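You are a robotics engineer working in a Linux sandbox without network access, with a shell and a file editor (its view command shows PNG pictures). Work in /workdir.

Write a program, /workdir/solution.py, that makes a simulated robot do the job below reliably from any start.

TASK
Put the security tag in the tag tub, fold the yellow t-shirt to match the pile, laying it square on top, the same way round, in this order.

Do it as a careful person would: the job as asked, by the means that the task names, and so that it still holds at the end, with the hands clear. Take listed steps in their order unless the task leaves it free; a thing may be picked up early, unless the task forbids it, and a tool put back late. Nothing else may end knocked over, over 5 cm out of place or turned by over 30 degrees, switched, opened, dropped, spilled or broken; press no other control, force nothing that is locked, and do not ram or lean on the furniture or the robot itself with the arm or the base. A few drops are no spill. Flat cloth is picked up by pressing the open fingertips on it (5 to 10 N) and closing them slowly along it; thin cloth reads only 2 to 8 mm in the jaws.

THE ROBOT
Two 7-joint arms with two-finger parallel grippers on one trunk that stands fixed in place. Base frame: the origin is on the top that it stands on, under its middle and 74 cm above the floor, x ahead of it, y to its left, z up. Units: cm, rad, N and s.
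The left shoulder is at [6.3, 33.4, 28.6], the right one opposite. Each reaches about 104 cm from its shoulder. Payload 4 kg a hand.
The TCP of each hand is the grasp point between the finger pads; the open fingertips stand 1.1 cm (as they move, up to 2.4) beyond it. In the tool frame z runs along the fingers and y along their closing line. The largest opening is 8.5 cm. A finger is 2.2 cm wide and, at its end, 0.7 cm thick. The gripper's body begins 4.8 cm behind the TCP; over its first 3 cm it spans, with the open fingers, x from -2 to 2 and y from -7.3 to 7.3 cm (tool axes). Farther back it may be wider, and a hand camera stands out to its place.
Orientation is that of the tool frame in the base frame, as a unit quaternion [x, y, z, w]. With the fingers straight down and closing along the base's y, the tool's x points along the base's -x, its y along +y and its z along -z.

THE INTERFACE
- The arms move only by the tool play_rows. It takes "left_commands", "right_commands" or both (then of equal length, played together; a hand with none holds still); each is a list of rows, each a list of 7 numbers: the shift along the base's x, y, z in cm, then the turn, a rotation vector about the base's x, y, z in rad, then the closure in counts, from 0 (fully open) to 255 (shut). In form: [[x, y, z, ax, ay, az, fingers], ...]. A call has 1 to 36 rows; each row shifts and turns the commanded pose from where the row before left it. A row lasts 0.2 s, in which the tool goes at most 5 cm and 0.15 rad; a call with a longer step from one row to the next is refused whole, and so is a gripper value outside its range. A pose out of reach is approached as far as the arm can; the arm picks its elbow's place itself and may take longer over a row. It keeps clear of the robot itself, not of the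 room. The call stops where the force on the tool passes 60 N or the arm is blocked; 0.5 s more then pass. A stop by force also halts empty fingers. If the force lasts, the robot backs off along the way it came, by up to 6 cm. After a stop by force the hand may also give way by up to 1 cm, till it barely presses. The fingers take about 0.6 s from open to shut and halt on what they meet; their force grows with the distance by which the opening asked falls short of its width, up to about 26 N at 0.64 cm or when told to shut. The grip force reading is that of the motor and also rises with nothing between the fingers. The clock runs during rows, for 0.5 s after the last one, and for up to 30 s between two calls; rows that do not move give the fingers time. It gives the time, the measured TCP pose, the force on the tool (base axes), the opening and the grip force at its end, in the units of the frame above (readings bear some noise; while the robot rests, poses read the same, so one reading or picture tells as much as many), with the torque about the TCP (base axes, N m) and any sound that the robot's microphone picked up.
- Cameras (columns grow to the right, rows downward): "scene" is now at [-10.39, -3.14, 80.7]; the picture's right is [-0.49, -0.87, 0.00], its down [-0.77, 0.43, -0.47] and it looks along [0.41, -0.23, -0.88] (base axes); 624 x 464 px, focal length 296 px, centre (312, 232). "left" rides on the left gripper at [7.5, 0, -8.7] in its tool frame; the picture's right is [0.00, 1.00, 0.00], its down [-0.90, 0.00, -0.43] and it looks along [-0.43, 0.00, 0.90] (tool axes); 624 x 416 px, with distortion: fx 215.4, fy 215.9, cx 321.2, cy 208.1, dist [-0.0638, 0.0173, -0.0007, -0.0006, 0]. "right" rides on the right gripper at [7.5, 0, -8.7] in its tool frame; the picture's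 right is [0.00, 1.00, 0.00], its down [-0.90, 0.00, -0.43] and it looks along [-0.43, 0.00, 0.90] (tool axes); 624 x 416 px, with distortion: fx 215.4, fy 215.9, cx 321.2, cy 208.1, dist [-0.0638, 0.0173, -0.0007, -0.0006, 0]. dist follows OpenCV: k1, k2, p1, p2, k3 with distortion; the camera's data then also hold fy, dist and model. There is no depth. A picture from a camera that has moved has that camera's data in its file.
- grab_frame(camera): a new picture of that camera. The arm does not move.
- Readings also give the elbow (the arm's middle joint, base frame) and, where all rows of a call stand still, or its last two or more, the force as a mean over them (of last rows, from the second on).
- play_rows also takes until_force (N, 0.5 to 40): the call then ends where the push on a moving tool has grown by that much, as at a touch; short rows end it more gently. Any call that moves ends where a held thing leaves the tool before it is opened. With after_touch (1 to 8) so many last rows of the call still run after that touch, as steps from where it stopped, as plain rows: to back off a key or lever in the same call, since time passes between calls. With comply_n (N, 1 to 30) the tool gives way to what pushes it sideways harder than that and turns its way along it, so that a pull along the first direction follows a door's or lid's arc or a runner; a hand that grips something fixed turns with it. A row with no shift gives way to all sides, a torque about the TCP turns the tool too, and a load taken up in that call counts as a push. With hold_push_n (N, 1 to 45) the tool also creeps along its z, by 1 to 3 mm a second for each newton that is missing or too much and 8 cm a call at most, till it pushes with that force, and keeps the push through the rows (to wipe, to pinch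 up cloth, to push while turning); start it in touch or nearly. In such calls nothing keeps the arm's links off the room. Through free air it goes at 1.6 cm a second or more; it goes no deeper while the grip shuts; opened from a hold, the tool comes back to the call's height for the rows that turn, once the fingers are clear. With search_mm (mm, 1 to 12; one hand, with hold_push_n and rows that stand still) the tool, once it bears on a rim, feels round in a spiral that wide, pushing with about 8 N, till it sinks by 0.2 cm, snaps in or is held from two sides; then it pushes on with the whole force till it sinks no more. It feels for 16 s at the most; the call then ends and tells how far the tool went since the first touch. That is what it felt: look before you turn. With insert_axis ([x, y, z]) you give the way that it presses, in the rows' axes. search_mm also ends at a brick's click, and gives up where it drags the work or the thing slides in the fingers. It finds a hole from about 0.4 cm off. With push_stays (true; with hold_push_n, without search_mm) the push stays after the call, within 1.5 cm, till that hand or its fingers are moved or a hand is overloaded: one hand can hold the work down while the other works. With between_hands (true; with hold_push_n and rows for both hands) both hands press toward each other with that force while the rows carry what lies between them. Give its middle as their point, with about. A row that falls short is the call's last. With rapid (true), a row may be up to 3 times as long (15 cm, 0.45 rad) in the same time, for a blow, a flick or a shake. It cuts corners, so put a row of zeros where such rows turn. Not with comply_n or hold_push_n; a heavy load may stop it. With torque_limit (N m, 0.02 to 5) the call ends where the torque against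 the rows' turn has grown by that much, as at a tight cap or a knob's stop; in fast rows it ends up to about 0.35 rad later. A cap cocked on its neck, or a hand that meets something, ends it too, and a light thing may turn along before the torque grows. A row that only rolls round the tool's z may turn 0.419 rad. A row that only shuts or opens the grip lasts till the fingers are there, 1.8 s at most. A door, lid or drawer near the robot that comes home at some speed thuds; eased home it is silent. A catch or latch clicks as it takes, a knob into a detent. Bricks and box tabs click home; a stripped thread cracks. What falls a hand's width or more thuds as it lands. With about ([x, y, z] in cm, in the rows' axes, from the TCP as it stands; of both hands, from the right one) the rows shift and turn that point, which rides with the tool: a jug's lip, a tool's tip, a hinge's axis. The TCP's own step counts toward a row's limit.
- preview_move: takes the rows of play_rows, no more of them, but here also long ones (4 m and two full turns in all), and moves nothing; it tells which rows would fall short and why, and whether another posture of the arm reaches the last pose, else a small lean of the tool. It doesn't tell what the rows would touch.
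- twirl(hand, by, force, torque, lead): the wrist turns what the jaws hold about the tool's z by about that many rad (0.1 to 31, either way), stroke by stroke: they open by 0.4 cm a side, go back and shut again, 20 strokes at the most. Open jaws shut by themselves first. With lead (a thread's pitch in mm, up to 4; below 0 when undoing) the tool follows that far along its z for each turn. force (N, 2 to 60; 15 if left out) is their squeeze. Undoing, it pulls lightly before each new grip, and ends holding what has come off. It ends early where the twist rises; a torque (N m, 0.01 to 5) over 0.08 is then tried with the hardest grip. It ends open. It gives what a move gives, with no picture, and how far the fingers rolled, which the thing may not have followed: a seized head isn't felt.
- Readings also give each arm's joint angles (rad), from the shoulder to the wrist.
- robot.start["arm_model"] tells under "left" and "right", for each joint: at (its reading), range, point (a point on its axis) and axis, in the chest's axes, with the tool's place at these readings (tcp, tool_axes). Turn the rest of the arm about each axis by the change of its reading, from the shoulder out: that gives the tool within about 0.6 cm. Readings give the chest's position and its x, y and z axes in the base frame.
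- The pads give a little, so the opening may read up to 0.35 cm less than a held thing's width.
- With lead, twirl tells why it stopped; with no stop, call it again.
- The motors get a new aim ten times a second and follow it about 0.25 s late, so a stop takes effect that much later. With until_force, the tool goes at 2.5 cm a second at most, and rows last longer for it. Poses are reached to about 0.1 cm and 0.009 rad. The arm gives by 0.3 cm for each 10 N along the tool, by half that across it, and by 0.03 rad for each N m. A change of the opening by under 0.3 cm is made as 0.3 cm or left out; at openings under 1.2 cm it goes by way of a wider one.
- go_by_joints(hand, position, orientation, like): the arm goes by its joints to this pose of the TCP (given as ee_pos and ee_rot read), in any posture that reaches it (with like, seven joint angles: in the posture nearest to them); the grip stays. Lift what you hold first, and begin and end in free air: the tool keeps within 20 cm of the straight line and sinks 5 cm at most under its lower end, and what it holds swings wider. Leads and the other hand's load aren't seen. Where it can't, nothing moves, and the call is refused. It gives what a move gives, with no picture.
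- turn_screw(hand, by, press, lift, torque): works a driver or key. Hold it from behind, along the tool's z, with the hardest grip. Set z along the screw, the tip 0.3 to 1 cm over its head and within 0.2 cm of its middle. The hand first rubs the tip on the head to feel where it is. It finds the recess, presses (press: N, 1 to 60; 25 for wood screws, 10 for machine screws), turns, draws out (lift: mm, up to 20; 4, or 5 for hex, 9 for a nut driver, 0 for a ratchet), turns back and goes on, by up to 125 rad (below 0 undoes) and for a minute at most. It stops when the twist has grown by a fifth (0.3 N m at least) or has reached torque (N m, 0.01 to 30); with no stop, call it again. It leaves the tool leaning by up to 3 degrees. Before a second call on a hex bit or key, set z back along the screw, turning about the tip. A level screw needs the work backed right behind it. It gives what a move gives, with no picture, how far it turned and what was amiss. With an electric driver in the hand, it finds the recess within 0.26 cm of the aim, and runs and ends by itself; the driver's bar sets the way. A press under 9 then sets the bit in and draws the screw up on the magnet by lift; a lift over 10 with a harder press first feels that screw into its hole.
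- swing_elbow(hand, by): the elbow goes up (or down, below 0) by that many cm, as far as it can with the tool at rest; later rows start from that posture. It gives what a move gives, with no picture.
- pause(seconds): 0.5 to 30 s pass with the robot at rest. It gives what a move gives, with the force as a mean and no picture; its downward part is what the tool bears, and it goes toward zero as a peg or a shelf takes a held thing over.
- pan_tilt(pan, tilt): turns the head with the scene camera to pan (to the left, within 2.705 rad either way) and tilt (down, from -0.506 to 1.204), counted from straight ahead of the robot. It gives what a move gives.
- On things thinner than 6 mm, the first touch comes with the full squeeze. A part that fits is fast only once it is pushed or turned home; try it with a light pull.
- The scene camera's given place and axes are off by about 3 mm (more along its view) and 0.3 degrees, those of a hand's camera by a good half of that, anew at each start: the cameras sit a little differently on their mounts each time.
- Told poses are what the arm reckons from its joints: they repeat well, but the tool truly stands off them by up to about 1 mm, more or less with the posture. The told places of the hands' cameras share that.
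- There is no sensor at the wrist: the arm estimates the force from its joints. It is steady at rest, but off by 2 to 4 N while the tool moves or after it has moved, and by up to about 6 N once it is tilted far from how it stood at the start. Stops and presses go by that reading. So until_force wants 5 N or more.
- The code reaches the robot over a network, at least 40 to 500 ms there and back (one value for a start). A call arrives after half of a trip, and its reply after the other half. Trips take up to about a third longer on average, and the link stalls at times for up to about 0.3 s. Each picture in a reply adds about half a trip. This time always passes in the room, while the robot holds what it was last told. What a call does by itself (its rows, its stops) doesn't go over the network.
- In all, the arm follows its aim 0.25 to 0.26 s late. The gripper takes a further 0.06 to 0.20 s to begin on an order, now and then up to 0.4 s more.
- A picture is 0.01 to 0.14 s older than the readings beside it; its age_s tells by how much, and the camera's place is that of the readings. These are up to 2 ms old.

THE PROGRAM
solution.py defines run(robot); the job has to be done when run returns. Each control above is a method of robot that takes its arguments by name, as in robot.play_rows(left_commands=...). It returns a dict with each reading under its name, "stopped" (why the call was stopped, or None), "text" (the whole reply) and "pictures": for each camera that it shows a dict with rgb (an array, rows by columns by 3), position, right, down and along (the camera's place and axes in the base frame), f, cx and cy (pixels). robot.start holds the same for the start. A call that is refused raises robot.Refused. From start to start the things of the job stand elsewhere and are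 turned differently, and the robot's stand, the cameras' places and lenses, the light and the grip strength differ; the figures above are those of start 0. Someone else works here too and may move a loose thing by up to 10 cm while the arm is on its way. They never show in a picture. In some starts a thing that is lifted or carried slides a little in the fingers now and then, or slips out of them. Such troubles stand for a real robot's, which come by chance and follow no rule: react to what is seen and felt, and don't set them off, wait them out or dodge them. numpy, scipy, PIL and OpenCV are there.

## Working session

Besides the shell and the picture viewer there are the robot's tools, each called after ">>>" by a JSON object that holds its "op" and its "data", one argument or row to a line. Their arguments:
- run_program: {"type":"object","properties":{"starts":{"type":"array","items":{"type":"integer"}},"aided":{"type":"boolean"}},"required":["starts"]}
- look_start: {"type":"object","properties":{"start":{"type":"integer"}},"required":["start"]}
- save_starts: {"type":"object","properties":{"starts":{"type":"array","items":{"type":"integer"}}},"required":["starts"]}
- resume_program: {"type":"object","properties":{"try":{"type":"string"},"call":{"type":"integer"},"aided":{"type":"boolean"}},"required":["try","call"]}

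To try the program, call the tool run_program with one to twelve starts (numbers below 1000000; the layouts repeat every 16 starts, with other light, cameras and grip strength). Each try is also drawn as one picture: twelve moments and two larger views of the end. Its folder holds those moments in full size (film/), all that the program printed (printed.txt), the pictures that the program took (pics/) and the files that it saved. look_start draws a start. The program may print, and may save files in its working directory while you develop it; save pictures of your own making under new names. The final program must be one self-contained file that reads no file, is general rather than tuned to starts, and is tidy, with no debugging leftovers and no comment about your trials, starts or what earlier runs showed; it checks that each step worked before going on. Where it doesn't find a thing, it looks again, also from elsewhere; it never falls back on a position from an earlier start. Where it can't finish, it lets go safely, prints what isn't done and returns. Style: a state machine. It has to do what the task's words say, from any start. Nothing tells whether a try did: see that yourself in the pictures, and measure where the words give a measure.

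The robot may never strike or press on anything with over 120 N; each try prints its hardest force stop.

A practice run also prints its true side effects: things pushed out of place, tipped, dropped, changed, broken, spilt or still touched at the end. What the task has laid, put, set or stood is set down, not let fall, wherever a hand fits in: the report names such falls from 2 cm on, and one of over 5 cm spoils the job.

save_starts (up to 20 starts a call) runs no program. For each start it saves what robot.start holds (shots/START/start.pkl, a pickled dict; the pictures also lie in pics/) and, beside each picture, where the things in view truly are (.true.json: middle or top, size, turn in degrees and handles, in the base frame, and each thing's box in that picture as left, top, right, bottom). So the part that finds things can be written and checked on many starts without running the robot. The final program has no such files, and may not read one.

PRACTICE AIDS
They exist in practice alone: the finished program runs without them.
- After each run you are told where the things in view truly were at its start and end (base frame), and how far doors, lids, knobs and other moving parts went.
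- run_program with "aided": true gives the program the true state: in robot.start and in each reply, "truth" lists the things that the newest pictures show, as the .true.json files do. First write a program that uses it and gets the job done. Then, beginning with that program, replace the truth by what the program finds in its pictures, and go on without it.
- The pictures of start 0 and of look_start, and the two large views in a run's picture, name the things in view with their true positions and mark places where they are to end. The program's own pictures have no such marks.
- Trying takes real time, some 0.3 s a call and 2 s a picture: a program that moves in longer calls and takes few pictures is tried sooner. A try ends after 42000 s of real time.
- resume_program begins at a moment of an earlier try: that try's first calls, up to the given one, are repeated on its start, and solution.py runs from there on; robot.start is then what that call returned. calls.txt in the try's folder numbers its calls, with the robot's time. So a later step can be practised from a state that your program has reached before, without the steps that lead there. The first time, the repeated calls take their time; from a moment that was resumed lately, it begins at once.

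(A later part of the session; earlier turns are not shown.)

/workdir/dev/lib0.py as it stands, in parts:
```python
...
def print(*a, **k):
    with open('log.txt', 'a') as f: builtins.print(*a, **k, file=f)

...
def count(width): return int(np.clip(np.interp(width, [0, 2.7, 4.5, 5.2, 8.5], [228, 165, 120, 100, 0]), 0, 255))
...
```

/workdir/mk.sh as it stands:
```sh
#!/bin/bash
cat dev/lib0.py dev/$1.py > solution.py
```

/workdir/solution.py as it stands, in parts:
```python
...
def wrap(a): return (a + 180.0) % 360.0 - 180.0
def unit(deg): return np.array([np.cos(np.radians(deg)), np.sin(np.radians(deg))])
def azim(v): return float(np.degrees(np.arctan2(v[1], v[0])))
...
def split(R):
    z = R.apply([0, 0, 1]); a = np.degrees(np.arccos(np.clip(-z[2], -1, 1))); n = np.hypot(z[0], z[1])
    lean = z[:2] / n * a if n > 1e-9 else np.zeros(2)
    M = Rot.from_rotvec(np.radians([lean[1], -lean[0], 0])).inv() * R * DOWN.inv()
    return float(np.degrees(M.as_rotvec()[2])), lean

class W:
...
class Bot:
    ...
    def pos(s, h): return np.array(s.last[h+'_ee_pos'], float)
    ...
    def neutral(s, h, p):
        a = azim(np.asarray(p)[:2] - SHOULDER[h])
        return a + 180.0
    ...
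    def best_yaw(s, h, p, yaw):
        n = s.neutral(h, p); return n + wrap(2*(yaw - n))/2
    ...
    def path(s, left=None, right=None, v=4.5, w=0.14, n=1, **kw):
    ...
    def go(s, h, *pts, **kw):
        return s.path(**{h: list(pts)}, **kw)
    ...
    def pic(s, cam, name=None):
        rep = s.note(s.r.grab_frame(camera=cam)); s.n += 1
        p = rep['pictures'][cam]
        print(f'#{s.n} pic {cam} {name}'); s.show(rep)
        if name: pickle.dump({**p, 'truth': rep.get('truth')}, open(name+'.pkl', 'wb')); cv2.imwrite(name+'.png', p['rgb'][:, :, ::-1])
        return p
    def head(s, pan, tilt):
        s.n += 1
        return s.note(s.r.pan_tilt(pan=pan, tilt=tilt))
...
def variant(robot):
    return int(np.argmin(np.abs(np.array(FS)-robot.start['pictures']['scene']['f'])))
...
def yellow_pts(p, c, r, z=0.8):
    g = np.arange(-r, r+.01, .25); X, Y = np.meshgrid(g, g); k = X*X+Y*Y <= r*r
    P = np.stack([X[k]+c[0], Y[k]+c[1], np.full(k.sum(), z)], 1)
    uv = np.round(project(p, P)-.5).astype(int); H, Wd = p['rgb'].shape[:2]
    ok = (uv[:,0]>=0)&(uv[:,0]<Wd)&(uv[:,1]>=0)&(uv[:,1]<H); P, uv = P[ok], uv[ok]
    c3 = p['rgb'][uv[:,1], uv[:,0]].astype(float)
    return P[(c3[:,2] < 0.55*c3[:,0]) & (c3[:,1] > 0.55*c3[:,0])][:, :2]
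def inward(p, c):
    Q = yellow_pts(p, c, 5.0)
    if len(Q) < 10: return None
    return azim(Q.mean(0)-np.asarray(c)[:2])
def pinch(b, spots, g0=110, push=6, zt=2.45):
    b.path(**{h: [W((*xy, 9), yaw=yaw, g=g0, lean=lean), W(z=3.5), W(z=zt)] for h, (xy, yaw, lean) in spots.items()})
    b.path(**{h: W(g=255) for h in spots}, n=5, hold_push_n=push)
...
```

View /workdir/v/m.png

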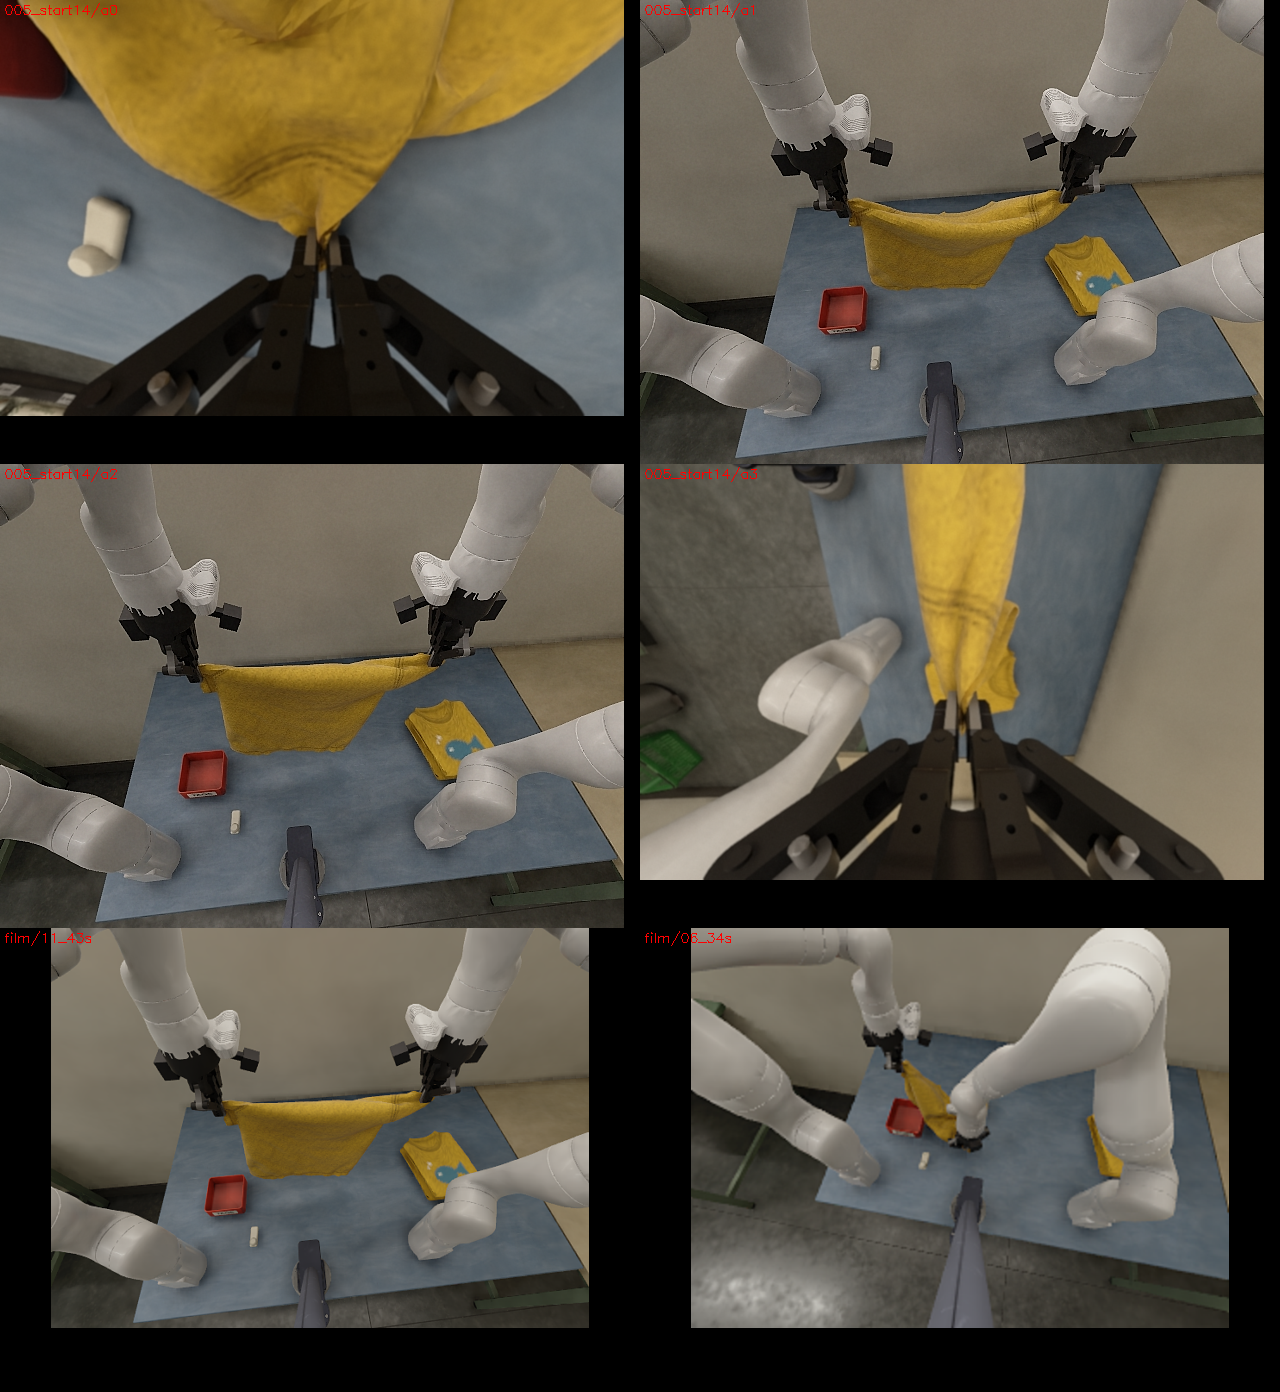

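```bash
cd /workdir; python3 -c "
import pickle,json,glob
s=pickle.load(open('shots/13/start.pkl','rb'))
import pprint; pprint.pprint(s['arm_model'],width=200,compact=True)
print(s.keys())
for k in range(16):
    T={}
    for f in glob.glob(f'shots/{k}/pics/*.true.json'):
        for t in json.load(open(f))['things']:
            T[t['name']+('_top' if 'top' in t else '')]=t
    print(k,[(n,t.get('centre') or t.get('top'),t.get('yaw')) for n,t in T.items()], T['yellow t-shirt']['own_corners'][2] if 'yellow t-shirt' in T else None)
"

```

```text
{'left': {'at': [-0.08203, 0.34034, -0.75625, 1.44321, 0.23265, 1.4495, 2.46842],
          'axis': [[0.0, 0.0, -1.0], [-0.082, 0.9966, 0.0], [0.3327, 0.0274, 0.9426], [0.585, 0.778, -0.2291], [0.776, -0.6191, -0.1208], [0.6236, 0.7817, -0.0002], [0.0001, -0.0003, -1.0]],
          'point': [[6.0, 33.0, -12.83], [5.96, 33.54, 0.0], [12.9, 34.75, 19.83], [19.53, 34.83, 39.81], [35.33, 21.43, 37.44], [43.54, 14.86, 36.16], [43.53, 14.84, 19.41]],
          'range': [[-3.05433, 3.05433], [-2.19911, 2.19911], [-3.05433, 3.05433], [0.03491, 2.53073], [-3.05433, 3.05433], [-2.04204, 2.04204], [-3.05433, 3.05433]],
          'slides': [False, False, False, False, False, False, False],
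          'tcp': [43.53, 14.83, 5.21],
          'tool_axes': [[-1.0, 0.0002, -0.0001], [0.0002, 1.0, -0.0003], [0.0001, -0.0003, -1.0]]},
 'right': {'at': [-0.73932, 0.68871, -1.48702, 1.61932, 0.68906, 1.47952, 2.34293],
           'axis': [[0.0, 0.0, 1.0], [0.6738, 0.7389, 0.0], [-0.4696, 0.4282, -0.7721], [-0.5122, 0.5802, 0.6333], [-0.6956, -0.7127, 0.0905], [-0.7157, 0.6984, 0.0002], [-0.0003, -0.0005, 1.0]],
           'point': [[6.0, -33.0, -12.83], [5.64, -33.4, 0.0], [15.09, -42.88, 16.25], [24.64, -51.52, 32.89], [38.81, -36.29, 31.41], [46.17, -28.73, 30.45], [46.16, -28.71, 13.71]],
           'range': [[-3.05433, 3.05433], [-2.19911, 2.19911], [-3.05433, 3.05433], [0.03491, 2.53073], [-3.05433, 3.05433], [-2.04204, 2.04204], [-3.05433, 3.05433]],
           'slides': [False, False, False, False, False, False, False],
           'tcp': [46.16, -28.7, -0.5],
           'tool_axes': [[-1.0, 0.0011, -0.0003], [0.0011, 1.0, 0.0006], [0.0003, 0.0005, -1.0]]}}
dict_keys(['stopped', 'text', 't', 'left_ee_pos', 'left_ee_rot', 'left_force', 'left_ft_torque', 'left_grip_width', 'left_finger_force', 'left_joint angles', 'left_elbow', 'right_ee_pos', 'right_ee_rot', 'right_force', 'right_ft_torque', 'right_grip_width', 'right_finger_force', 'right_joint angles', 'right_elbow', 'chest position', 'chest axes', 'head pan, tilt', 'pictures', 'arm_model'])
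0 [('security tag', [39.6, -46.8, 1.1], 13.0), ('tag tub_top', [27.6, -39.1, 0.4], 2.0), ('yellow t-shirt', [16.6, -12.3, 2.8], None), ('tag tub', [27.6, -39.1, 2.5], 2.0)] [9.4, -17.2, 0.1]
1 [('security tag', [22.1, -16.5, 1.1], 68.0), ('tag tub_top', [22.4, -28.5, 0.4], 173.0), ('yellow t-shirt', [19.4, 19.7, 2.8], None), ('tag tub', [22.4, -28.5, 2.5], 173.0)] [11.6, 15.8, 0.1]
2 [('security tag', [2.0, 23.0, 1.1], -79.0), ('tag tub_top', [19.3, 26.7, 0.4], 119.0), ('yellow t-shirt', [26.5, -10.7, 2.8], None), ('tag tub', [19.3, 26.7, 2.5], 119.0)] [34.0, -6.3, 0.1]
3 [('security tag', [4.7, 13.1, 1.1], -14.0), ('tag tub_top', [17.8, 21.0, 0.4], 15.0), ('yellow t-shirt', [17.9, -10.0, 2.8], None), ('tag tub', [17.8, 21.0, 2.5], 15.0)] [24.8, -4.7, 0.1]
4 [('security tag', [0.9, 10.7, 1.1], 146.0), ('tag tub_top', [19.9, 19.1, 0.4], -90.0), ('yellow t-shirt', [18.9, -13.1, 2.8], None), ('tag tub', [19.9, 19.1, 2.5], -90.0)] [24.4, -6.4, 0.1]
5 [('security tag', [26.2, -15.5, 1.1], 156.0), ('tag tub_top', [10.1, -19.1, 0.4], 90.0), ('yellow t-shirt', [17.9, 14.1, 2.8], None), ('tag tub', [10.1, -19.1, 2.5], 90.0)] [14.2, 6.3, 0.1]
6 [('security tag', [26.7, -7.2, 1.1], -71.0), ('tag tub_top', [10.1, -19.1, 0.4], 90.0), ('yellow t-shirt', [12.0, 15.5, 2.8], None), ('tag tub', [10.1, -19.1, 2.5], 90.0), ('folded yellow t-shirt', [17.3, 52.0, 5.2], 88.0)] [4.4, 11.2, 0.1]
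7 [('security tag', [30.9, -24.5, 1.1], 162.0), ('tag tub_top', [15.1, -19.1, 0.4], 90.0), ('yellow t-shirt', [21.7, 7.5, 2.8], None)] [16.8, 0.3, 0.1]
8 [('security tag', [34.2, -12.5, 1.1], 76.0), ('tag tub_top', [10.1, -19.1, 0.4], 90.0), ('yellow t-shirt', [16.7, 14.2, 2.8], None), ('tag tub', [10.1, -19.1, 2.5], 90.0)] [11.1, 7.5, 0.1]
9 [('security tag', [4.2, 21.3, 1.1], -131.0), ('tag tub_top', [19.9, 19.1, 0.4], -90.0), ('yellow t-shirt', [13.7, -13.4, 2.8], None), ('tag tub', [19.9, 19.1, 2.5], -90.0)] [20.1, -7.4, 0.1]
10 [('security tag', [36.3, -48.3, 1.1], -69.0), ('tag tub_top', [24.7, -52.8, 0.4], -5.0), ('yellow t-shirt', [24.9, -24.7, 2.8], None), ('tag tub', [24.7, -52.8, 2.5], -5.0), ('folded yellow t-shirt', [24.8, 11.0, 1.0], 86.0)] [16.9, -28.2, 0.1]
11 [('security tag', [3.1, 19.9, 1.1], -150.0), ('tag tub_top', [19.9, 19.1, 0.4], -90.0), ('yellow t-shirt', [21.3, -10.3, 2.8], None), ('tag tub', [19.9, 19.1, 2.5], -90.0)] [26.0, -2.9, 0.1]
12 [('security tag', [33.0, -29.1, 1.1], 70.0), ('tag tub_top', [22.8, -21.4, 0.4], 9.0), ('yellow t-shirt', [23.5, 4.7, 2.8], None)] [19.3, -3.0, 0.1]
13 [('security tag', [31.8, -20.4, 1.1], -60.0), ('tag tub_top', [10.1, -19.1, 0.4], 90.0), ('yellow t-shirt', [19.6, 8.5, 2.8], None)] [15.9, 0.6, 0.1]
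14 [('security tag', [12.3, 15.7, 1.1], 179.0), ('tag tub_top', [24.9, 24.1, 0.4], -90.0), ('yellow t-shirt', [19.3, -6.1, 2.8], None), ('tag tub', [24.9, 24.1, 2.5], -90.0)] [25.8, -0.3, 0.1]
15 [('security tag', [39.4, -14.6, 1.1], -66.0), ('tag tub_top', [28.0, -18.5, 0.4], -168.0), ('yellow t-shirt', [18.4, 10.8, 2.8], None), ('tag tub', [28.0, -18.5, 2.5], -168.0)] [11.6, 5.5, 0.1]
```

```bash
cd /workdir; cat > dev/e7.py <<'EOF'

FS = [319.6,259.3,298.7,248.5,272.0,266.3, 309.3,314.9,233.0,240.6,252.9,303.4]
# starts 13,45,61,77,109,125, 14,46,62,78,94,126
def things(robot):
    return {t['name']+('_top' if 'top' in t else ''): t for t in robot.start['truth']}
def park(b, z=24):
    b.path(left=W((36,42,z), yaw=180, lean=(0,0)), right=W((36,-34,z), yaw=180, lean=(0,0)))
def frame(b):
    c = b.c[:, :2]; o = (c[0]+c[1])/2; s = (c[2]+c[3])/2
    v = (s-o)/np.linalg.norm(s-o); u = np.array([v[1], -v[0]])
    return lambda U, V: o+U*u+V*v, u, v
def let_go(b, dirs, up=7):
    b.path(**{h: [W(g=count(2.2), d=(*(0.3*d), 0)), W(d=(*(2.5*d), 0.6)), W(d=(*(1.0*d), up))] for h, d in dirs.items()}, n=[3,2,2])
def arc(P, Q, height, lean=None, zend=3.4):
    P = np.array(P[:2]); Q = np.array(Q[:2]); out = []
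    for f, hh in ((0.12,0.55),(0.35,0.92),(0.6,0.95),(0.85,0.55),(1,0)):
        out.append(W((*(P+(Q-P)*f), 2.6+(zend-2.6)*f+height*hh), lean=None if lean is None else np.array(lean)*f))
    return out
def run(robot):
    k = variant(robot); b = Bot(robot); A = k < 6; k %= 6; print('variant', A, k)
    T = things(robot)
    yc = 13 if A else -7
    tag, tub = T['security tag'], T['tag tub_top']
    h = 'left' if A else 'right'; o = 'right' if A else 'left'
    b.path(**{o: W((36, -48 if A else 46, 30), yaw=180)})
    p = tag['centre'][:2]
    b.go(h, W((*p, 20), yaw=b.best_yaw(h, (*p, 5), tag['yaw']), g=count(5.5)), W(z=2.7), W(g=255), n=[1,1,4])
    p = tub['top'][:2]
    b.go(h, W(z=16), W((*p, 16), yaw=b.best_yaw(h, (*p, 5), tub['yaw'])), W(z=3.3), W(g=count(4.5)), W(z=22), n=[1,1,1,3,1])
    b.head(0.1 if A else -0.1, 1.15)
    p1, inw = ((16.07,-1.8), 83) if A else ((26.6,2.0), 60)
    yaw = inw+180
    b.path(left=W((*p1, 20), yaw=yaw), right=W((36,-42,26), yaw=230))
    pinch(b, {'left': (p1, yaw)})
    if b.last['left_grip_width'] < 0.1: print('MISS'); return
    b.go('left', W((p1[0]+3, p1[1]+2, 25), yaw=yaw-50), W((29,yc-17,52), yaw=90, lean=(0,0)), W(), n=[5,7,5])
    print('azimuth', azim(b.c[3]-b.c[0]))
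    b.go('left', W((29,yc-17,46)), W((29,yc-9,42)), W((29,yc+1,36)), W((29,yc+13,25)), v=3.5)
    p = b.pic('scene', 'a0')
    c = b.c[3][:2]; d = inward(p, c, 90); print('inward', d)
    yaw = d+180
    pinch(b, {'right': (c+1.3*unit(d), yaw)})
    if b.last['right_grip_width'] < 0.1: print('MISS'); return
    dz = [6,7,8][k % 3]; half = 20.0
    b.path(left=[W((34,yc+16,33)), W((46,yc+half,36), yaw=90), W()], right=[W((32,yc-17,22), lean=(0,0)), W((46,yc-half,36+dz), yaw=270), W()], v=4, n=[1,1,3])
    b.pic('scene', 'a1')
    lay = [(46,29.5,20,1),(40,25,20,1),(30,21,20,1),(21,16,19,.8),(17,9,16,.4),(16,4,14,0)]
    b.path(left=[W((x,yc+y,z)) for x,z,y,f in lay], right=[W((x,yc-y,z+dz*f)) for x,z,y,f in lay], v=3.5)
    b.path(left=[W(g=count(3)), W(d=(2,0,12)), W((34,42,24), lean=(0,0))], right=[W(g=count(3)), W(d=(2,0,12)), W((34,-30,24), lean=(0,0))], n=[3,1,1])
    b.pic('scene', 'a2')
    c = b.c[:, :2]; R, L = c[0], c[1]
    print('hem', L, R, np.linalg.norm(L-R))
    if np.linalg.norm(L-R) < 22 or L[1] < R[1] or (A and max(L[0], R[0]) > 39): return
    u = (L-R)/np.linalg.norm(L-R); v = np.array([-u[1], u[0]])
    pinch(b, {'left': (L-1.6*u+0.9*v, azim(u)), 'right': (R+1.6*u+0.9*v, azim(u)+180)})
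    if min(b.last['left_grip_width'], b.last['right_grip_width']) < 0.1: print('MISS'); return
    half = 12.9; x1 = 47 if A else 52; x0 = x1-36
    both = lambda pts, **kw: b.path(left=[W((x,yc+half,z), yaw=90, lean=(0,0)) for x,z in pts], right=[W((x,yc-half,z), yaw=270, lean=(0,0)) for x,z in pts], **kw)
    both([(32,14),(26,34),(x0+3,46),(x0+3,46)], v=4, n=[1,1,1,3])
    b.pic('scene', 'a3')
    both([(x0+3,41),(x0+8,36),(x0+17,27),(x0+27,15),(x1-2,5.5),(x1,3.0)], v=3.5)
    uf = 9.2
    ey = np.array([0,1.]); ex = np.array([1.,0])
    if k in (0, 4):
        b.pic('scene', 'a4')
        D = 2*(half-uf)+(0 if k == 0 else 1.5)
        b.path(left=arc(b.pos('left'), b.pos('left')[:2]-D*ey, 0.4*D, lean=(0,-15)), right=W(lean=(0,20)), v=3)
        let_go(b, {'left': ex})
        b.go('left', W((36,40,22), lean=(0,0)))
        b.go('right', *arc(b.pos('right'), b.pos('right')[:2]+D*ey, 0.4*D), v=3)
        let_go(b, {'right': ex})
    else:
        let_go(b, {'left': ex, 'right': ex})
    park(b)
    b.pic('scene', 'a5')
    F, u, v = frame(b)
    print('sleeves', np.linalg.norm(b.c[2]-b.c[3]), 'neck', (b.c[4][:2]-F(0,0))@v)
    if np.linalg.norm(b.c[2]-b.c[3]) < 32: return
    if k in (1, 5):
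        b.go('right', W((x1-24, yc, 30), yaw=180)); b.pic('right', 'a5h')
    def fold_pair(U, V, hf, lean=0, together=True, uf=uf):
        spots = {h: (F(s*U, V), b.best_yaw(h, (*F(s*U, V), 3), azim(v))) for h, s in (('left', 1), ('right', -1))}
        for h in spots: spots[h] = (spots[h][0], 180+wrap(azim(v)-180))
        if together: pinch(b, spots)
        for h, s in (('left', 1), ('right', -1)):
            if not together: pinch(b, {h: spots[h]})
            Ug = U-0.8
            kw = {h: arc(b.pos(h), F(s*(2*uf-Ug), V), hf*(Ug-uf), lean=s*u*lean if lean else None)}
            if together and h == 'left' and U < 16: kw['right'] = W(lean=u*15)
            b.path(**kw, v=3)
            let_go(b, {h: -s*u})
            b.go(h, W((36, 42 if s > 0 else -34, 24), lean=(0,0)))
    ve = 9 if A else 6
    if k in (0, 4):
        fold_pair(18.8, 28, 0.8, lean=0 if k == 0 else 30, together=k == 0)
    elif k in (1, 5):
        fold_pair(18.8, 28, 0.8 if k == 1 else 1.0, lean=0 if k == 1 else 30, together=k == 1)
        b.pic('scene', 'a6')
        fold_pair(13.4, ve, 1.0, lean=0 if k == 1 else 30, together=False)
    elif k == 2:
        fold_pair(13.4, ve, 1.0, lean=30, together=False, uf=8.7)
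        b.pic('scene', 'a6')
        fold_pair(18.8, 28, 0.8, lean=30, together=False, uf=8.7)
    else:
        fold_pair(13.4, 17, 1.0, lean=30, together=False, uf=8.2)
    b.pic('scene', 'a7')
    b.go('right', W((x1-24, yc, 30), yaw=180)); b.pic('right', 'a7h')
    V = 8.5 if A else 0.9
    spots = {'left': (F(7, V), azim(u)+180, -u*14), 'right': (F(-7, V), azim(u), u*14)}
    if k % 2 and not A or A and k in (1, 2, 3):
        spots = {'left': (F(0, V), azim(u))}
        b.go('right', W((36,-34,24)))
    else:
        b.path(right=W((*F(-16, V), 16), yaw=azim(u)))
    pinch(b, spots)
    Vg = V+(1.0 if not A else 2.0); D = 2*(15-Vg)
    b.path(**{h: arc(b.pos(h), b.pos(h)[:2]+D*v, 0.4*D, zend=4.2) for h in spots}, v=3)
    let_go(b, {h: v for h in spots})
    park(b)
    b.pic('scene', 'a8')
    b.go('right', W((x1-30, yc, 28), yaw=180)); p = b.pic('right', 'a8h')
    Q = yellow_pts(p, F(0, 24), 20, z=1.5); s = (Q-F(0, 0))@v; t = (Q-F(0, 0))@u
    Vf = s[np.abs(t) < 3].min(); near = t[np.abs(s-Vf-4) < 1]; Uf = (near.min()+near.max())/2
    print('fold at', Vf, Uf, 'width', near.max()-near.min(), 'length', s.max()-Vf)
    h = 'left' if A else 'right'
    if A: b.go('right', W((36,-34,24)))
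    yaw = azim(u) if A else azim(u)+180
    pinch(b, {h: (F(Uf, Vf+1.2), yaw)}, width=6.0, via=10)
    Pc, c = (np.array([6.2,59]), unit(149)) if A else (np.array([28.7,-44.5]), unit(12))
    turn = wrap(azim(-c)-azim(v))
    b.go(h, W((*F(Uf, Vf+4), 12)), W((*F(Uf, Vf+12), 24)), W((*F(Uf, Vf+14), 35)), v=4)
    b.pic('scene', 'a9')
    at = lambda s, hh: (*(Pc+c*(11.45-s)), 6.3+hh+1.5)
    via = [W((38,38,36), yaw=yaw+turn*0.35), W((22,62,36), yaw=yaw+turn*0.7)] if A else []
    b.go(h, *via, W(at(-3, 27), yaw=yaw+turn), W(), v=4, n=[1]*len(via)+[1,3])
    b.go(h, W(at(-2,22.5)), W(at(2,20.5)), W(at(8,16.5), lean=c*8), W(at(16,9.5), lean=c*20), W(at(21,3), lean=c*30), W(at(22,1.2)), v=3)
    let_go(b, {h: -c})
    b.go(h, W((*Pc, 30), lean=(0,0)))
    b.pic(h, 'b0')
EOF
cat > dev/mock.py <<'EOF'
import sys, pickle, json, glob, numpy as np, os
from scipy.spatial.transform import Rotation as Rot
sys.path.insert(0,'/workdir')
import solution as S
class Mock:
    class Refused(Exception): pass
    def __init__(s, k, truths):
        s.start = pickle.load(open(f'/workdir/shots/{k}/start.pkl','rb'))
        T = []
        for f in glob.glob(f'/workdir/shots/{k}/pics/*scene.true.json'): T += json.load(open(f))['things']
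        s.start['truth'] = T; s.st = dict(s.start); s.truths = truths; s.t = 0; s.np = 0
    def rep(s): return {**s.st, 't': round(s.t,1), 'stopped': None}
    def play_rows(s, left_commands=None, right_commands=None, **kw):
        n = len(left_commands or right_commands); assert 1 <= n <= 36
        worst = 99
        for i in range(n):
            for h, rows in (('left', left_commands), ('right', right_commands)):
                if not rows: continue
                r = rows[i]; assert np.linalg.norm(r[:3]) <= 5.0001 and np.linalg.norm(r[3:6]) <= .15, r
                s.st[h+'_ee_pos'] = list(np.array(s.st[h+'_ee_pos'])+r[:3])
                s.st[h+'_ee_rot'] = (Rot.from_rotvec(r[3:6])*Rot.from_quat(s.st[h+'_ee_rot'])).as_quat()
                s.st[h+'_grip_width'] = 0.3 if r[6] > 220 else 5
            def balls(h):
                R = Rot.from_quat(s.st[h+'_ee_rot']); p = np.array(s.st[h+'_ee_pos'])
                B = np.array([[0,0,0,2.5],[0,3.5,-6,3],[0,-3.5,-6,3],[0,0,-11,4.5],[7.5,0,-9,2.5],[-6,0,-10,2],[0,0,-18,4.7],[5.5,0,-18,3.5],[0,0,-25,4.7],[0,0,-31,5.5]])
                return p+R.apply(B[:,:3]), B[:,3]
            (a, ra), (c, rc) = balls('left'), balls('right')
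            worst = min(worst, (np.linalg.norm(a[:,None]-c[None],axis=2)-ra[:,None]-rc[None]).min())
        if worst < 3: S.print('   CLEARANCE', round(worst,1))
        for h in ('left','right'):
            s.st[h+'_ee_pos'] = np.round(s.st[h+'_ee_pos'],3).tolist()
            yaw, lean = S.split(Rot.from_quat(s.st[h+'_ee_rot'])); d = S.wrap(yaw-S.neutral(h, s.st[h+'_ee_pos'], lean))
            if abs(d) > 145: S.print('   YAW', h, round(d))
            if np.hypot(*lean) > 32: S.print('   LEAN', h, np.round(lean))
            q = list(s.st[h+'_joint angles']); q[6] = np.radians(-d if h == 'left' else d); s.st[h+'_joint angles'] = q
        s.t += n*.2+.5
        return s.rep()
    def grab_frame(s, camera):
        s.np += 1
        tr = s.truths(s.np)
        if tr: s.st['truth'] = [{'name':'yellow t-shirt','own_corners':tr[:4],'neck':tr[4],'top_z':0,'lies_open':0}]
        p = dict(s.start['pictures']['scene']); p['rgb'] = p['rgb']*0+np.array([200,170,20],np.uint8)
        return {**s.rep(), 'pictures': {camera: p}}
    def pan_tilt(s, **k): return s.rep()
    def pause(s, seconds): s.t += seconds; return s.rep()
if __name__ == '__main__':
    os.makedirs('/tmp/mock', exist_ok=True); os.chdir('/tmp/mock')
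    for k in map(int, sys.argv[1:]):
        yc, x1 = (13, 47.5) if k % 16 == 13 else (-7, 52.5)
        def tr(n):
            if n <= 2: return [[30,yc-5,0],[30,yc+10,0],[29,yc+13,22],[29,yc-17,0],[30,yc,3]]
            if n <= 4: return [[35,yc-14,0],[35,yc+14,0],[16,yc+13,2],[16,yc-14,0],[16,yc,3]]
            return [[x1,yc-14,0],[x1,yc+14,0],[x1-31,yc+22,0],[x1-31,yc-22,0],[x1-36,yc,0]]
        open('log.txt','w').close()
        m = Mock(k, tr); S.run(m)
        L = open('log.txt').read().split('\n')
        print('=====', k, L[0] if 'variant' in L[0] else L[1], 't', round(m.t))
        for i, l in enumerate(L):
            if l.startswith('   CL') or l.startswith('   YAW') or l.startswith('   LEAN'): print(l, '|', next((x for x in L[i:] if x.startswith('#')), '')[:170])
EOF
./mk.sh e7; python3 dev/mock.py 13 45 61 77 109 125 14 46 62 78 94 126
```

```text
===== 13 variant True 0 t 136
   YAW left -154 | #1 t=5.3 rows=24 real=0 r [36.0, -48.0, 30.0] [180.0, 0.0, 0.0] F[0.0, 0.0, 0.0] w5
   YAW left 157 | #5 t=20.0 rows=23 real=0 l [16.07, -1.8, 20.0] [263.0, 0.0, 0.0] F[0.0, 0.0, 0.0] w5 r [36.0, -42.0, 26.0] [230.0, 0.0, 0.0] F[0.0, 0.0, 0.0] w5
   YAW left 157 | #6 t=21.3 rows=4 real=0 l [16.07, -1.8, 3.324] [263.0, 0.0, 0.0] F[0.0, 0.0, 0.0] w5
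   YAW left 157 | #7 t=23.2 rows=7 real=0 l [16.07, -1.8, 2.37] [263.0, 0.0, 0.0] F[0.0, 0.0, 0.0] w0.3
   YAW right -147 | #46 t=107.1 rows=7 real=0 l [26.2, 20.581, 11.8] [270.0, -7.0, -10.0] F[0.0, 0.0, 0.0] w5 r [26.2, 5.419, 11.8] [90.0, -0.0, 14.0] F[0.0, 0.0, 0.0] w5
===== 45 variant True 1 t 151
   YAW left -152 | #1 t=5.3 rows=24 real=0 r [36.0, -48.0, 30.0] [180.0, -0.0, 0.0] F[0.0, 0.0, 0.0] w5
   YAW left 157 | #5 t=20.0 rows=23 real=0 l [16.07, -1.8, 20.0] [263.0, 0.0, 0.0] F[0.0, 0.0, 0.0] w5 r [36.0, -42.0, 26.0] [230.0, -0.0, 0.0] F[0.0, 0.0, 0.0] w5
   YAW left 157 | #6 t=21.3 rows=4 real=0 l [16.07, -1.8, 3.324] [263.0, 0.0, 0.0] F[0.0, 0.0, 0.0] w5
   YAW left 157 | #7 t=23.2 rows=7 real=0 l [16.07, -1.8, 2.37] [263.0, 0.0, 0.0] F[0.0, 0.0, 0.0] w0.3
===== 61 variant True 2 t 153
   YAW left -147 | #1 t=5.3 rows=24 real=0 r [36.0, -48.0, 30.0] [180.0, 0.0, 0.0] F[0.0, 0.0, 0.0] w5
   YAW left 157 | #5 t=20.0 rows=23 real=0 l [16.07, -1.8, 20.0] [263.0, -0.0, -0.0] F[0.0, 0.0, 0.0] w5 r [36.0, -42.0, 26.0] [230.0, 0.0, 0.0] F[0.0, 0.0, 0.0] w5
   YAW left 157 | #6 t=21.3 rows=4 real=0 l [16.07, -1.8, 3.324] [263.0, 0.0, 0.0] F[0.0, 0.0, 0.0] w5
   YAW left 157 | #7 t=23.2 rows=7 real=0 l [16.07, -1.8, 2.37] [263.0, 0.0, 0.0] F[0.0, 0.0, 0.0] w0.3
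===== 77 variant True 3 t 130
   YAW left -150 | #1 t=5.3 rows=24 real=0 r [36.0, -48.0, 30.0] [180.0, 0.0, -0.0] F[0.0, 0.0, 0.0] w5
   YAW left 157 | #5 t=20.0 rows=23 real=0 l [16.07, -1.8, 20.0] [263.0, 0.0, 0.0] F[0.0, 0.0, 0.0] w5 r [36.0, -42.0, 26.0] [230.0, 0.0, 0.0] F[0.0, 0.0, 0.0] w5
   YAW left 157 | #6 t=21.3 rows=4 real=0 l [16.07, -1.8, 3.324] [263.0, 0.0, 0.0] F[0.0, 0.0, 0.0] w5
   YAW left 157 | #7 t=23.2 rows=7 real=0 l [16.07, -1.8, 2.37] [263.0, 0.0, 0.0] F[0.0, 0.0, 0.0] w0.3
===== 109 variant True 4 t 140
   YAW left -154 | #1 t=5.3 rows=24 real=0 r [36.0, -48.0, 30.0] [180.0, 0.0, -0.0] F[0.0, 0.0, 0.0] w5
   YAW left 157 | #5 t=20.0 rows=23 real=0 l [16.07, -1.8, 20.0] [263.0, 0.0, 0.0] F[0.0, 0.0, 0.0] w5 r [36.0, -42.0, 26.0] [230.0, 0.0, 0.0] F[0.0, 0.0, 0.0] w5
   YAW left 157 | #6 t=21.3 rows=4 real=0 l [16.07, -1.8, 3.324] [263.0, 0.0, 0.0] F[0.0, 0.0, 0.0] w5
   YAW left 157 | #7 t=23.2 rows=7 real=0 l [16.07, -1.8, 2.37] [263.0, 0.0, 0.0] F[0.0, 0.0, 0.0] w0.3
   YAW right -147 | #48 t=111.1 rows=7 real=0 l [26.2, 20.581, 11.8] [270.0, -7.0, -10.0] F[0.0, 0.0, 0.0] w5 r [26.2, 5.419, 11.8] [90.0, -0.0, 14.0] F[0.0, 0.0, 0.0] w5
===== 125 variant True 5 t 155
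   YAW left -153 | #1 t=5.3 rows=24 real=0 r [36.0, -48.0, 30.0] [180.0, 0.0, 0.0] F[0.0, 0.0, 0.0] w5
   YAW left 157 | #5 t=20.0 rows=23 real=0 l [16.07, -1.8, 20.0] [263.0, 0.0, 0.0] F[0.0, 0.0, 0.0] w5 r [36.0, -42.0, 26.0] [230.0, 0.0, 0.0] F[0.0, 0.0, 0.0] w5
   YAW left 157 | #6 t=21.3 rows=4 real=0 l [16.07, -1.8, 3.324] [263.0, 0.0, 0.0] F[0.0, 0.0, 0.0] w5
   YAW left 157 | #7 t=23.2 rows=7 real=0 l [16.07, -1.8, 2.37] [263.0, 0.0, 0.0] F[0.0, 0.0, 0.0] w0.3
   CLEARANCE -8.2 | #30 t=76.3 rows=10 real=0 l [19.5, 13.4, 3.4] [180.0, -0.0, 30.0] F[0.0, 0.0, 0.0] w0.3
   CLEARANCE -6.0 | #32 t=80.5 rows=9 real=0 l [36.0, 42.0, 24.0] [180.0, 0.0, 0.0] F[0.0, 0.0, 0.0] w5
   YAW right -147 | #56 t=126.0 rows=7 real=0 l [26.2, 20.581, 11.8] [270.0, -7.0, -10.0] F[0.0, 0.0, 0.0] w5 r [26.2, 5.419, 11.8] [90.0, -0.0, 14.0] F[0.0, 0.0, 0.0] w5
===== 14 variant False 0 t 132
   YAW left 148 | #46 t=109.5 rows=7 real=0 l [21.6, 0.581, 11.8] [270.0, -0.0, -14.0] F[0.0, 0.0, 0.0] w5 r [21.6, -14.581, 11.8] [90.0, -7.0, 7.0] F[0.0, 0.0, 0.0] w5
   YAW right -178 | #56 t=128.4 rows=15 real=0 r [18.38, -46.694, 9.0] [-78.0, 15.0, 20.0] F[0.0, 0.0, 0.0] w0.3
   YAW right -170 | #57 t=130.3 rows=7 real=0 r [14.663, -47.484, 16.6] [-78.0, 15.0, 20.0] F[0.0, 0.0, 0.0] w5
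===== 46 variant False 1 t 145
   YAW right -178 | #64 t=141.3 rows=15 real=0 r [18.38, -46.694, 9.0] [-78.0, 15.0, 20.0] F[0.0, 0.0, 0.0] w0.3
   YAW right -170 | #65 t=143.2 rows=7 real=0 r [14.663, -47.484, 16.6] [-78.0, 15.0, 20.0] F[0.0, 0.0, 0.0] w5
===== 62 variant False 2 t 148
   CLEARANCE 1.9 | #40 t=96.5 rows=7 real=0 l [24.5, -11.4, 11.0] [180.0, -0.0, 30.0] F[0.0, 0.0, 0.0] w5
   YAW left 148 | #54 t=125.3 rows=7 real=0 l [21.6, 0.581, 11.8] [270.0, 0.0, -14.0] F[0.0, 0.0, 0.0] w5 r [21.6, -14.581, 11.8] [90.0, -7.0, 7.0] F[0.0, 0.0, 0.0] w5
   YAW right -178 | #64 t=144.2 rows=15 real=0 r [18.38, -46.694, 9.0] [-78.0, 15.0, 20.0] F[0.0, 0.0, 0.0] w0.3
   YAW right -170 | #65 t=146.1 rows=7 real=0 r [14.663, -47.484, 16.6] [-78.0, 15.0, 20.0] F[0.0, 0.0, 0.0] w5
===== 78 variant False 3 t 124
   CLEARANCE 0.6 | #29 t=75.7 rows=7 real=0 l [35.5, -7.0, 11.0] [180.0, -0.0, 30.0] F[0.0, 0.0, 0.0] w5
   YAW right -178 | #53 t=121.0 rows=15 real=0 r [18.38, -46.694, 9.0] [-78.0, 15.0, 20.0] F[0.0, 0.0, 0.0] w0.3
   YAW right -170 | #54 t=122.9 rows=7 real=0 r [14.663, -47.484, 16.6] [-78.0, 15.0, 20.0] F[0.0, 0.0, 0.0] w5
===== 94 variant False 4 t 136
   YAW right 149 | #1 t=5.3 rows=24 real=0 l [36.0, 46.0, 30.0] [180.0, 0.0, -0.0] F[0.0, 0.0, 0.0] w5
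   CLEARANCE 2.7 | #34 t=84.5 rows=7 real=0 l [24.5, -10.4, 11.0] [180.0, 0.0, 30.0] F[0.0, 0.0, 0.0] w5
   YAW left 148 | #48 t=113.3 rows=7 real=0 l [21.6, 0.581, 11.8] [270.0, 0.0, -14.0] F[0.0, 0.0, 0.0] w5 r [21.6, -14.581, 11.8] [90.0, -7.0, 7.0] F[0.0, 0.0, 0.0] w5
   YAW right -178 | #58 t=132.2 rows=15 real=0 r [18.38, -46.694, 9.0] [-78.0, 15.0, 20.0] F[0.0, 0.0, 0.0] w0.3
   YAW right -170 | #59 t=134.1 rows=7 real=0 r [14.663, -47.484, 16.6] [-78.0, 15.0, 20.0] F[0.0, 0.0, 0.0] w5
===== 126 variant False 5 t 149
   YAW right 150 | #1 t=5.3 rows=24 real=0 l [36.0, 46.0, 30.0] [180.0, 0.0, 0.0] F[0.0, 0.0, 0.0] w5
   CLEARANCE -6.1 | #30 t=76.5 rows=10 real=0 l [24.5, -6.6, 3.4] [180.0, 0.0, 30.0] F[0.0, 0.0, 0.0] w0.3
   CLEARANCE -6.5 | #32 t=81.5 rows=13 real=0 l [36.0, 42.0, 24.0] [180.0, 0.0, 0.0] F[0.0, 0.0, 0.0] w5
   YAW right -178 | #66 t=145.3 rows=15 real=0 r [18.38, -46.694, 9.0] [-78.0, 15.0, 20.0] F[0.0, 0.0, 0.0] w0.3
   YAW right -170 | #67 t=147.2 rows=7 real=0 r [14.663, -47.484, 16.6] [-78.0, 15.0, 20.0] F[0.0, 0.0, 0.0] w5
```

```bash
cd /workdir; python3 - <<'EOF'
s=open('dev/e7.py').read()
s=s.replace("b.pic('right', 'a5h')","b.pic('right', 'a5h'); b.go('right', W((36,-38,24)))")
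s=s.replace("yaw = azim(u) if A else azim(u)+180","yaw = azim(u)")
s=s.replace("right=W((36,-34,z)","right=W((36,-38,z)").replace("42 if s > 0 else -34","42 if s > 0 else -38")
s=s.replace("((16.07,-1.8), 83)","((16.07,-1.8), 77)")
open('dev/e7.py','w').write(s)
EOF
./mk.sh e7; python3 dev/mock.py 125 126 62| cut -c1-150
```

```text
===== 125 variant True 5 t 159
   YAW left -153 | #1 t=5.3 rows=24 real=0 r [36.0, -48.0, 30.0] [180.0, 0.0, 0.0] F[0.0, 0.0, 0.0] w5
   YAW left 151 | #5 t=19.8 rows=22 real=0 l [16.07, -1.8, 20.0] [257.0, 0.0, 0.0] F[0.0, 0.0, 0.0] w5 r [36.0, -42.0, 26.0] [230.0, 0.0, 0.0] F[0.0, 
   YAW left 151 | #6 t=21.1 rows=4 real=0 l [16.07, -1.8, 3.324] [257.0, 0.0, 0.0] F[0.0, 0.0, 0.0] w5
   YAW left 151 | #7 t=23.0 rows=7 real=0 l [16.07, -1.8, 2.37] [257.0, 0.0, 0.0] F[0.0, 0.0, 0.0] w0.3
   YAW right -147 | #57 t=129.9 rows=7 real=0 l [26.2, 20.581, 11.8] [270.0, -7.0, -10.0] F[0.0, 0.0, 0.0] w5 r [26.2, 5.419, 11.8] [90.0, -0.0, 14.0]
===== 126 variant False 5 t 152
   YAW right 150 | #1 t=5.3 rows=24 real=0 l [36.0, 46.0, 30.0] [180.0, 0.0, 0.0] F[0.0, 0.0, 0.0] w5
===== 62 variant False 2 t 149
   YAW left 148 | #54 t=126.1 rows=7 real=0 l [21.6, 0.581, 11.8] [270.0, 0.0, -14.0] F[0.0, 0.0, 0.0] w5 r [21.6, -14.581, 11.8] [90.0, -7.0, 7.0] F[
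```

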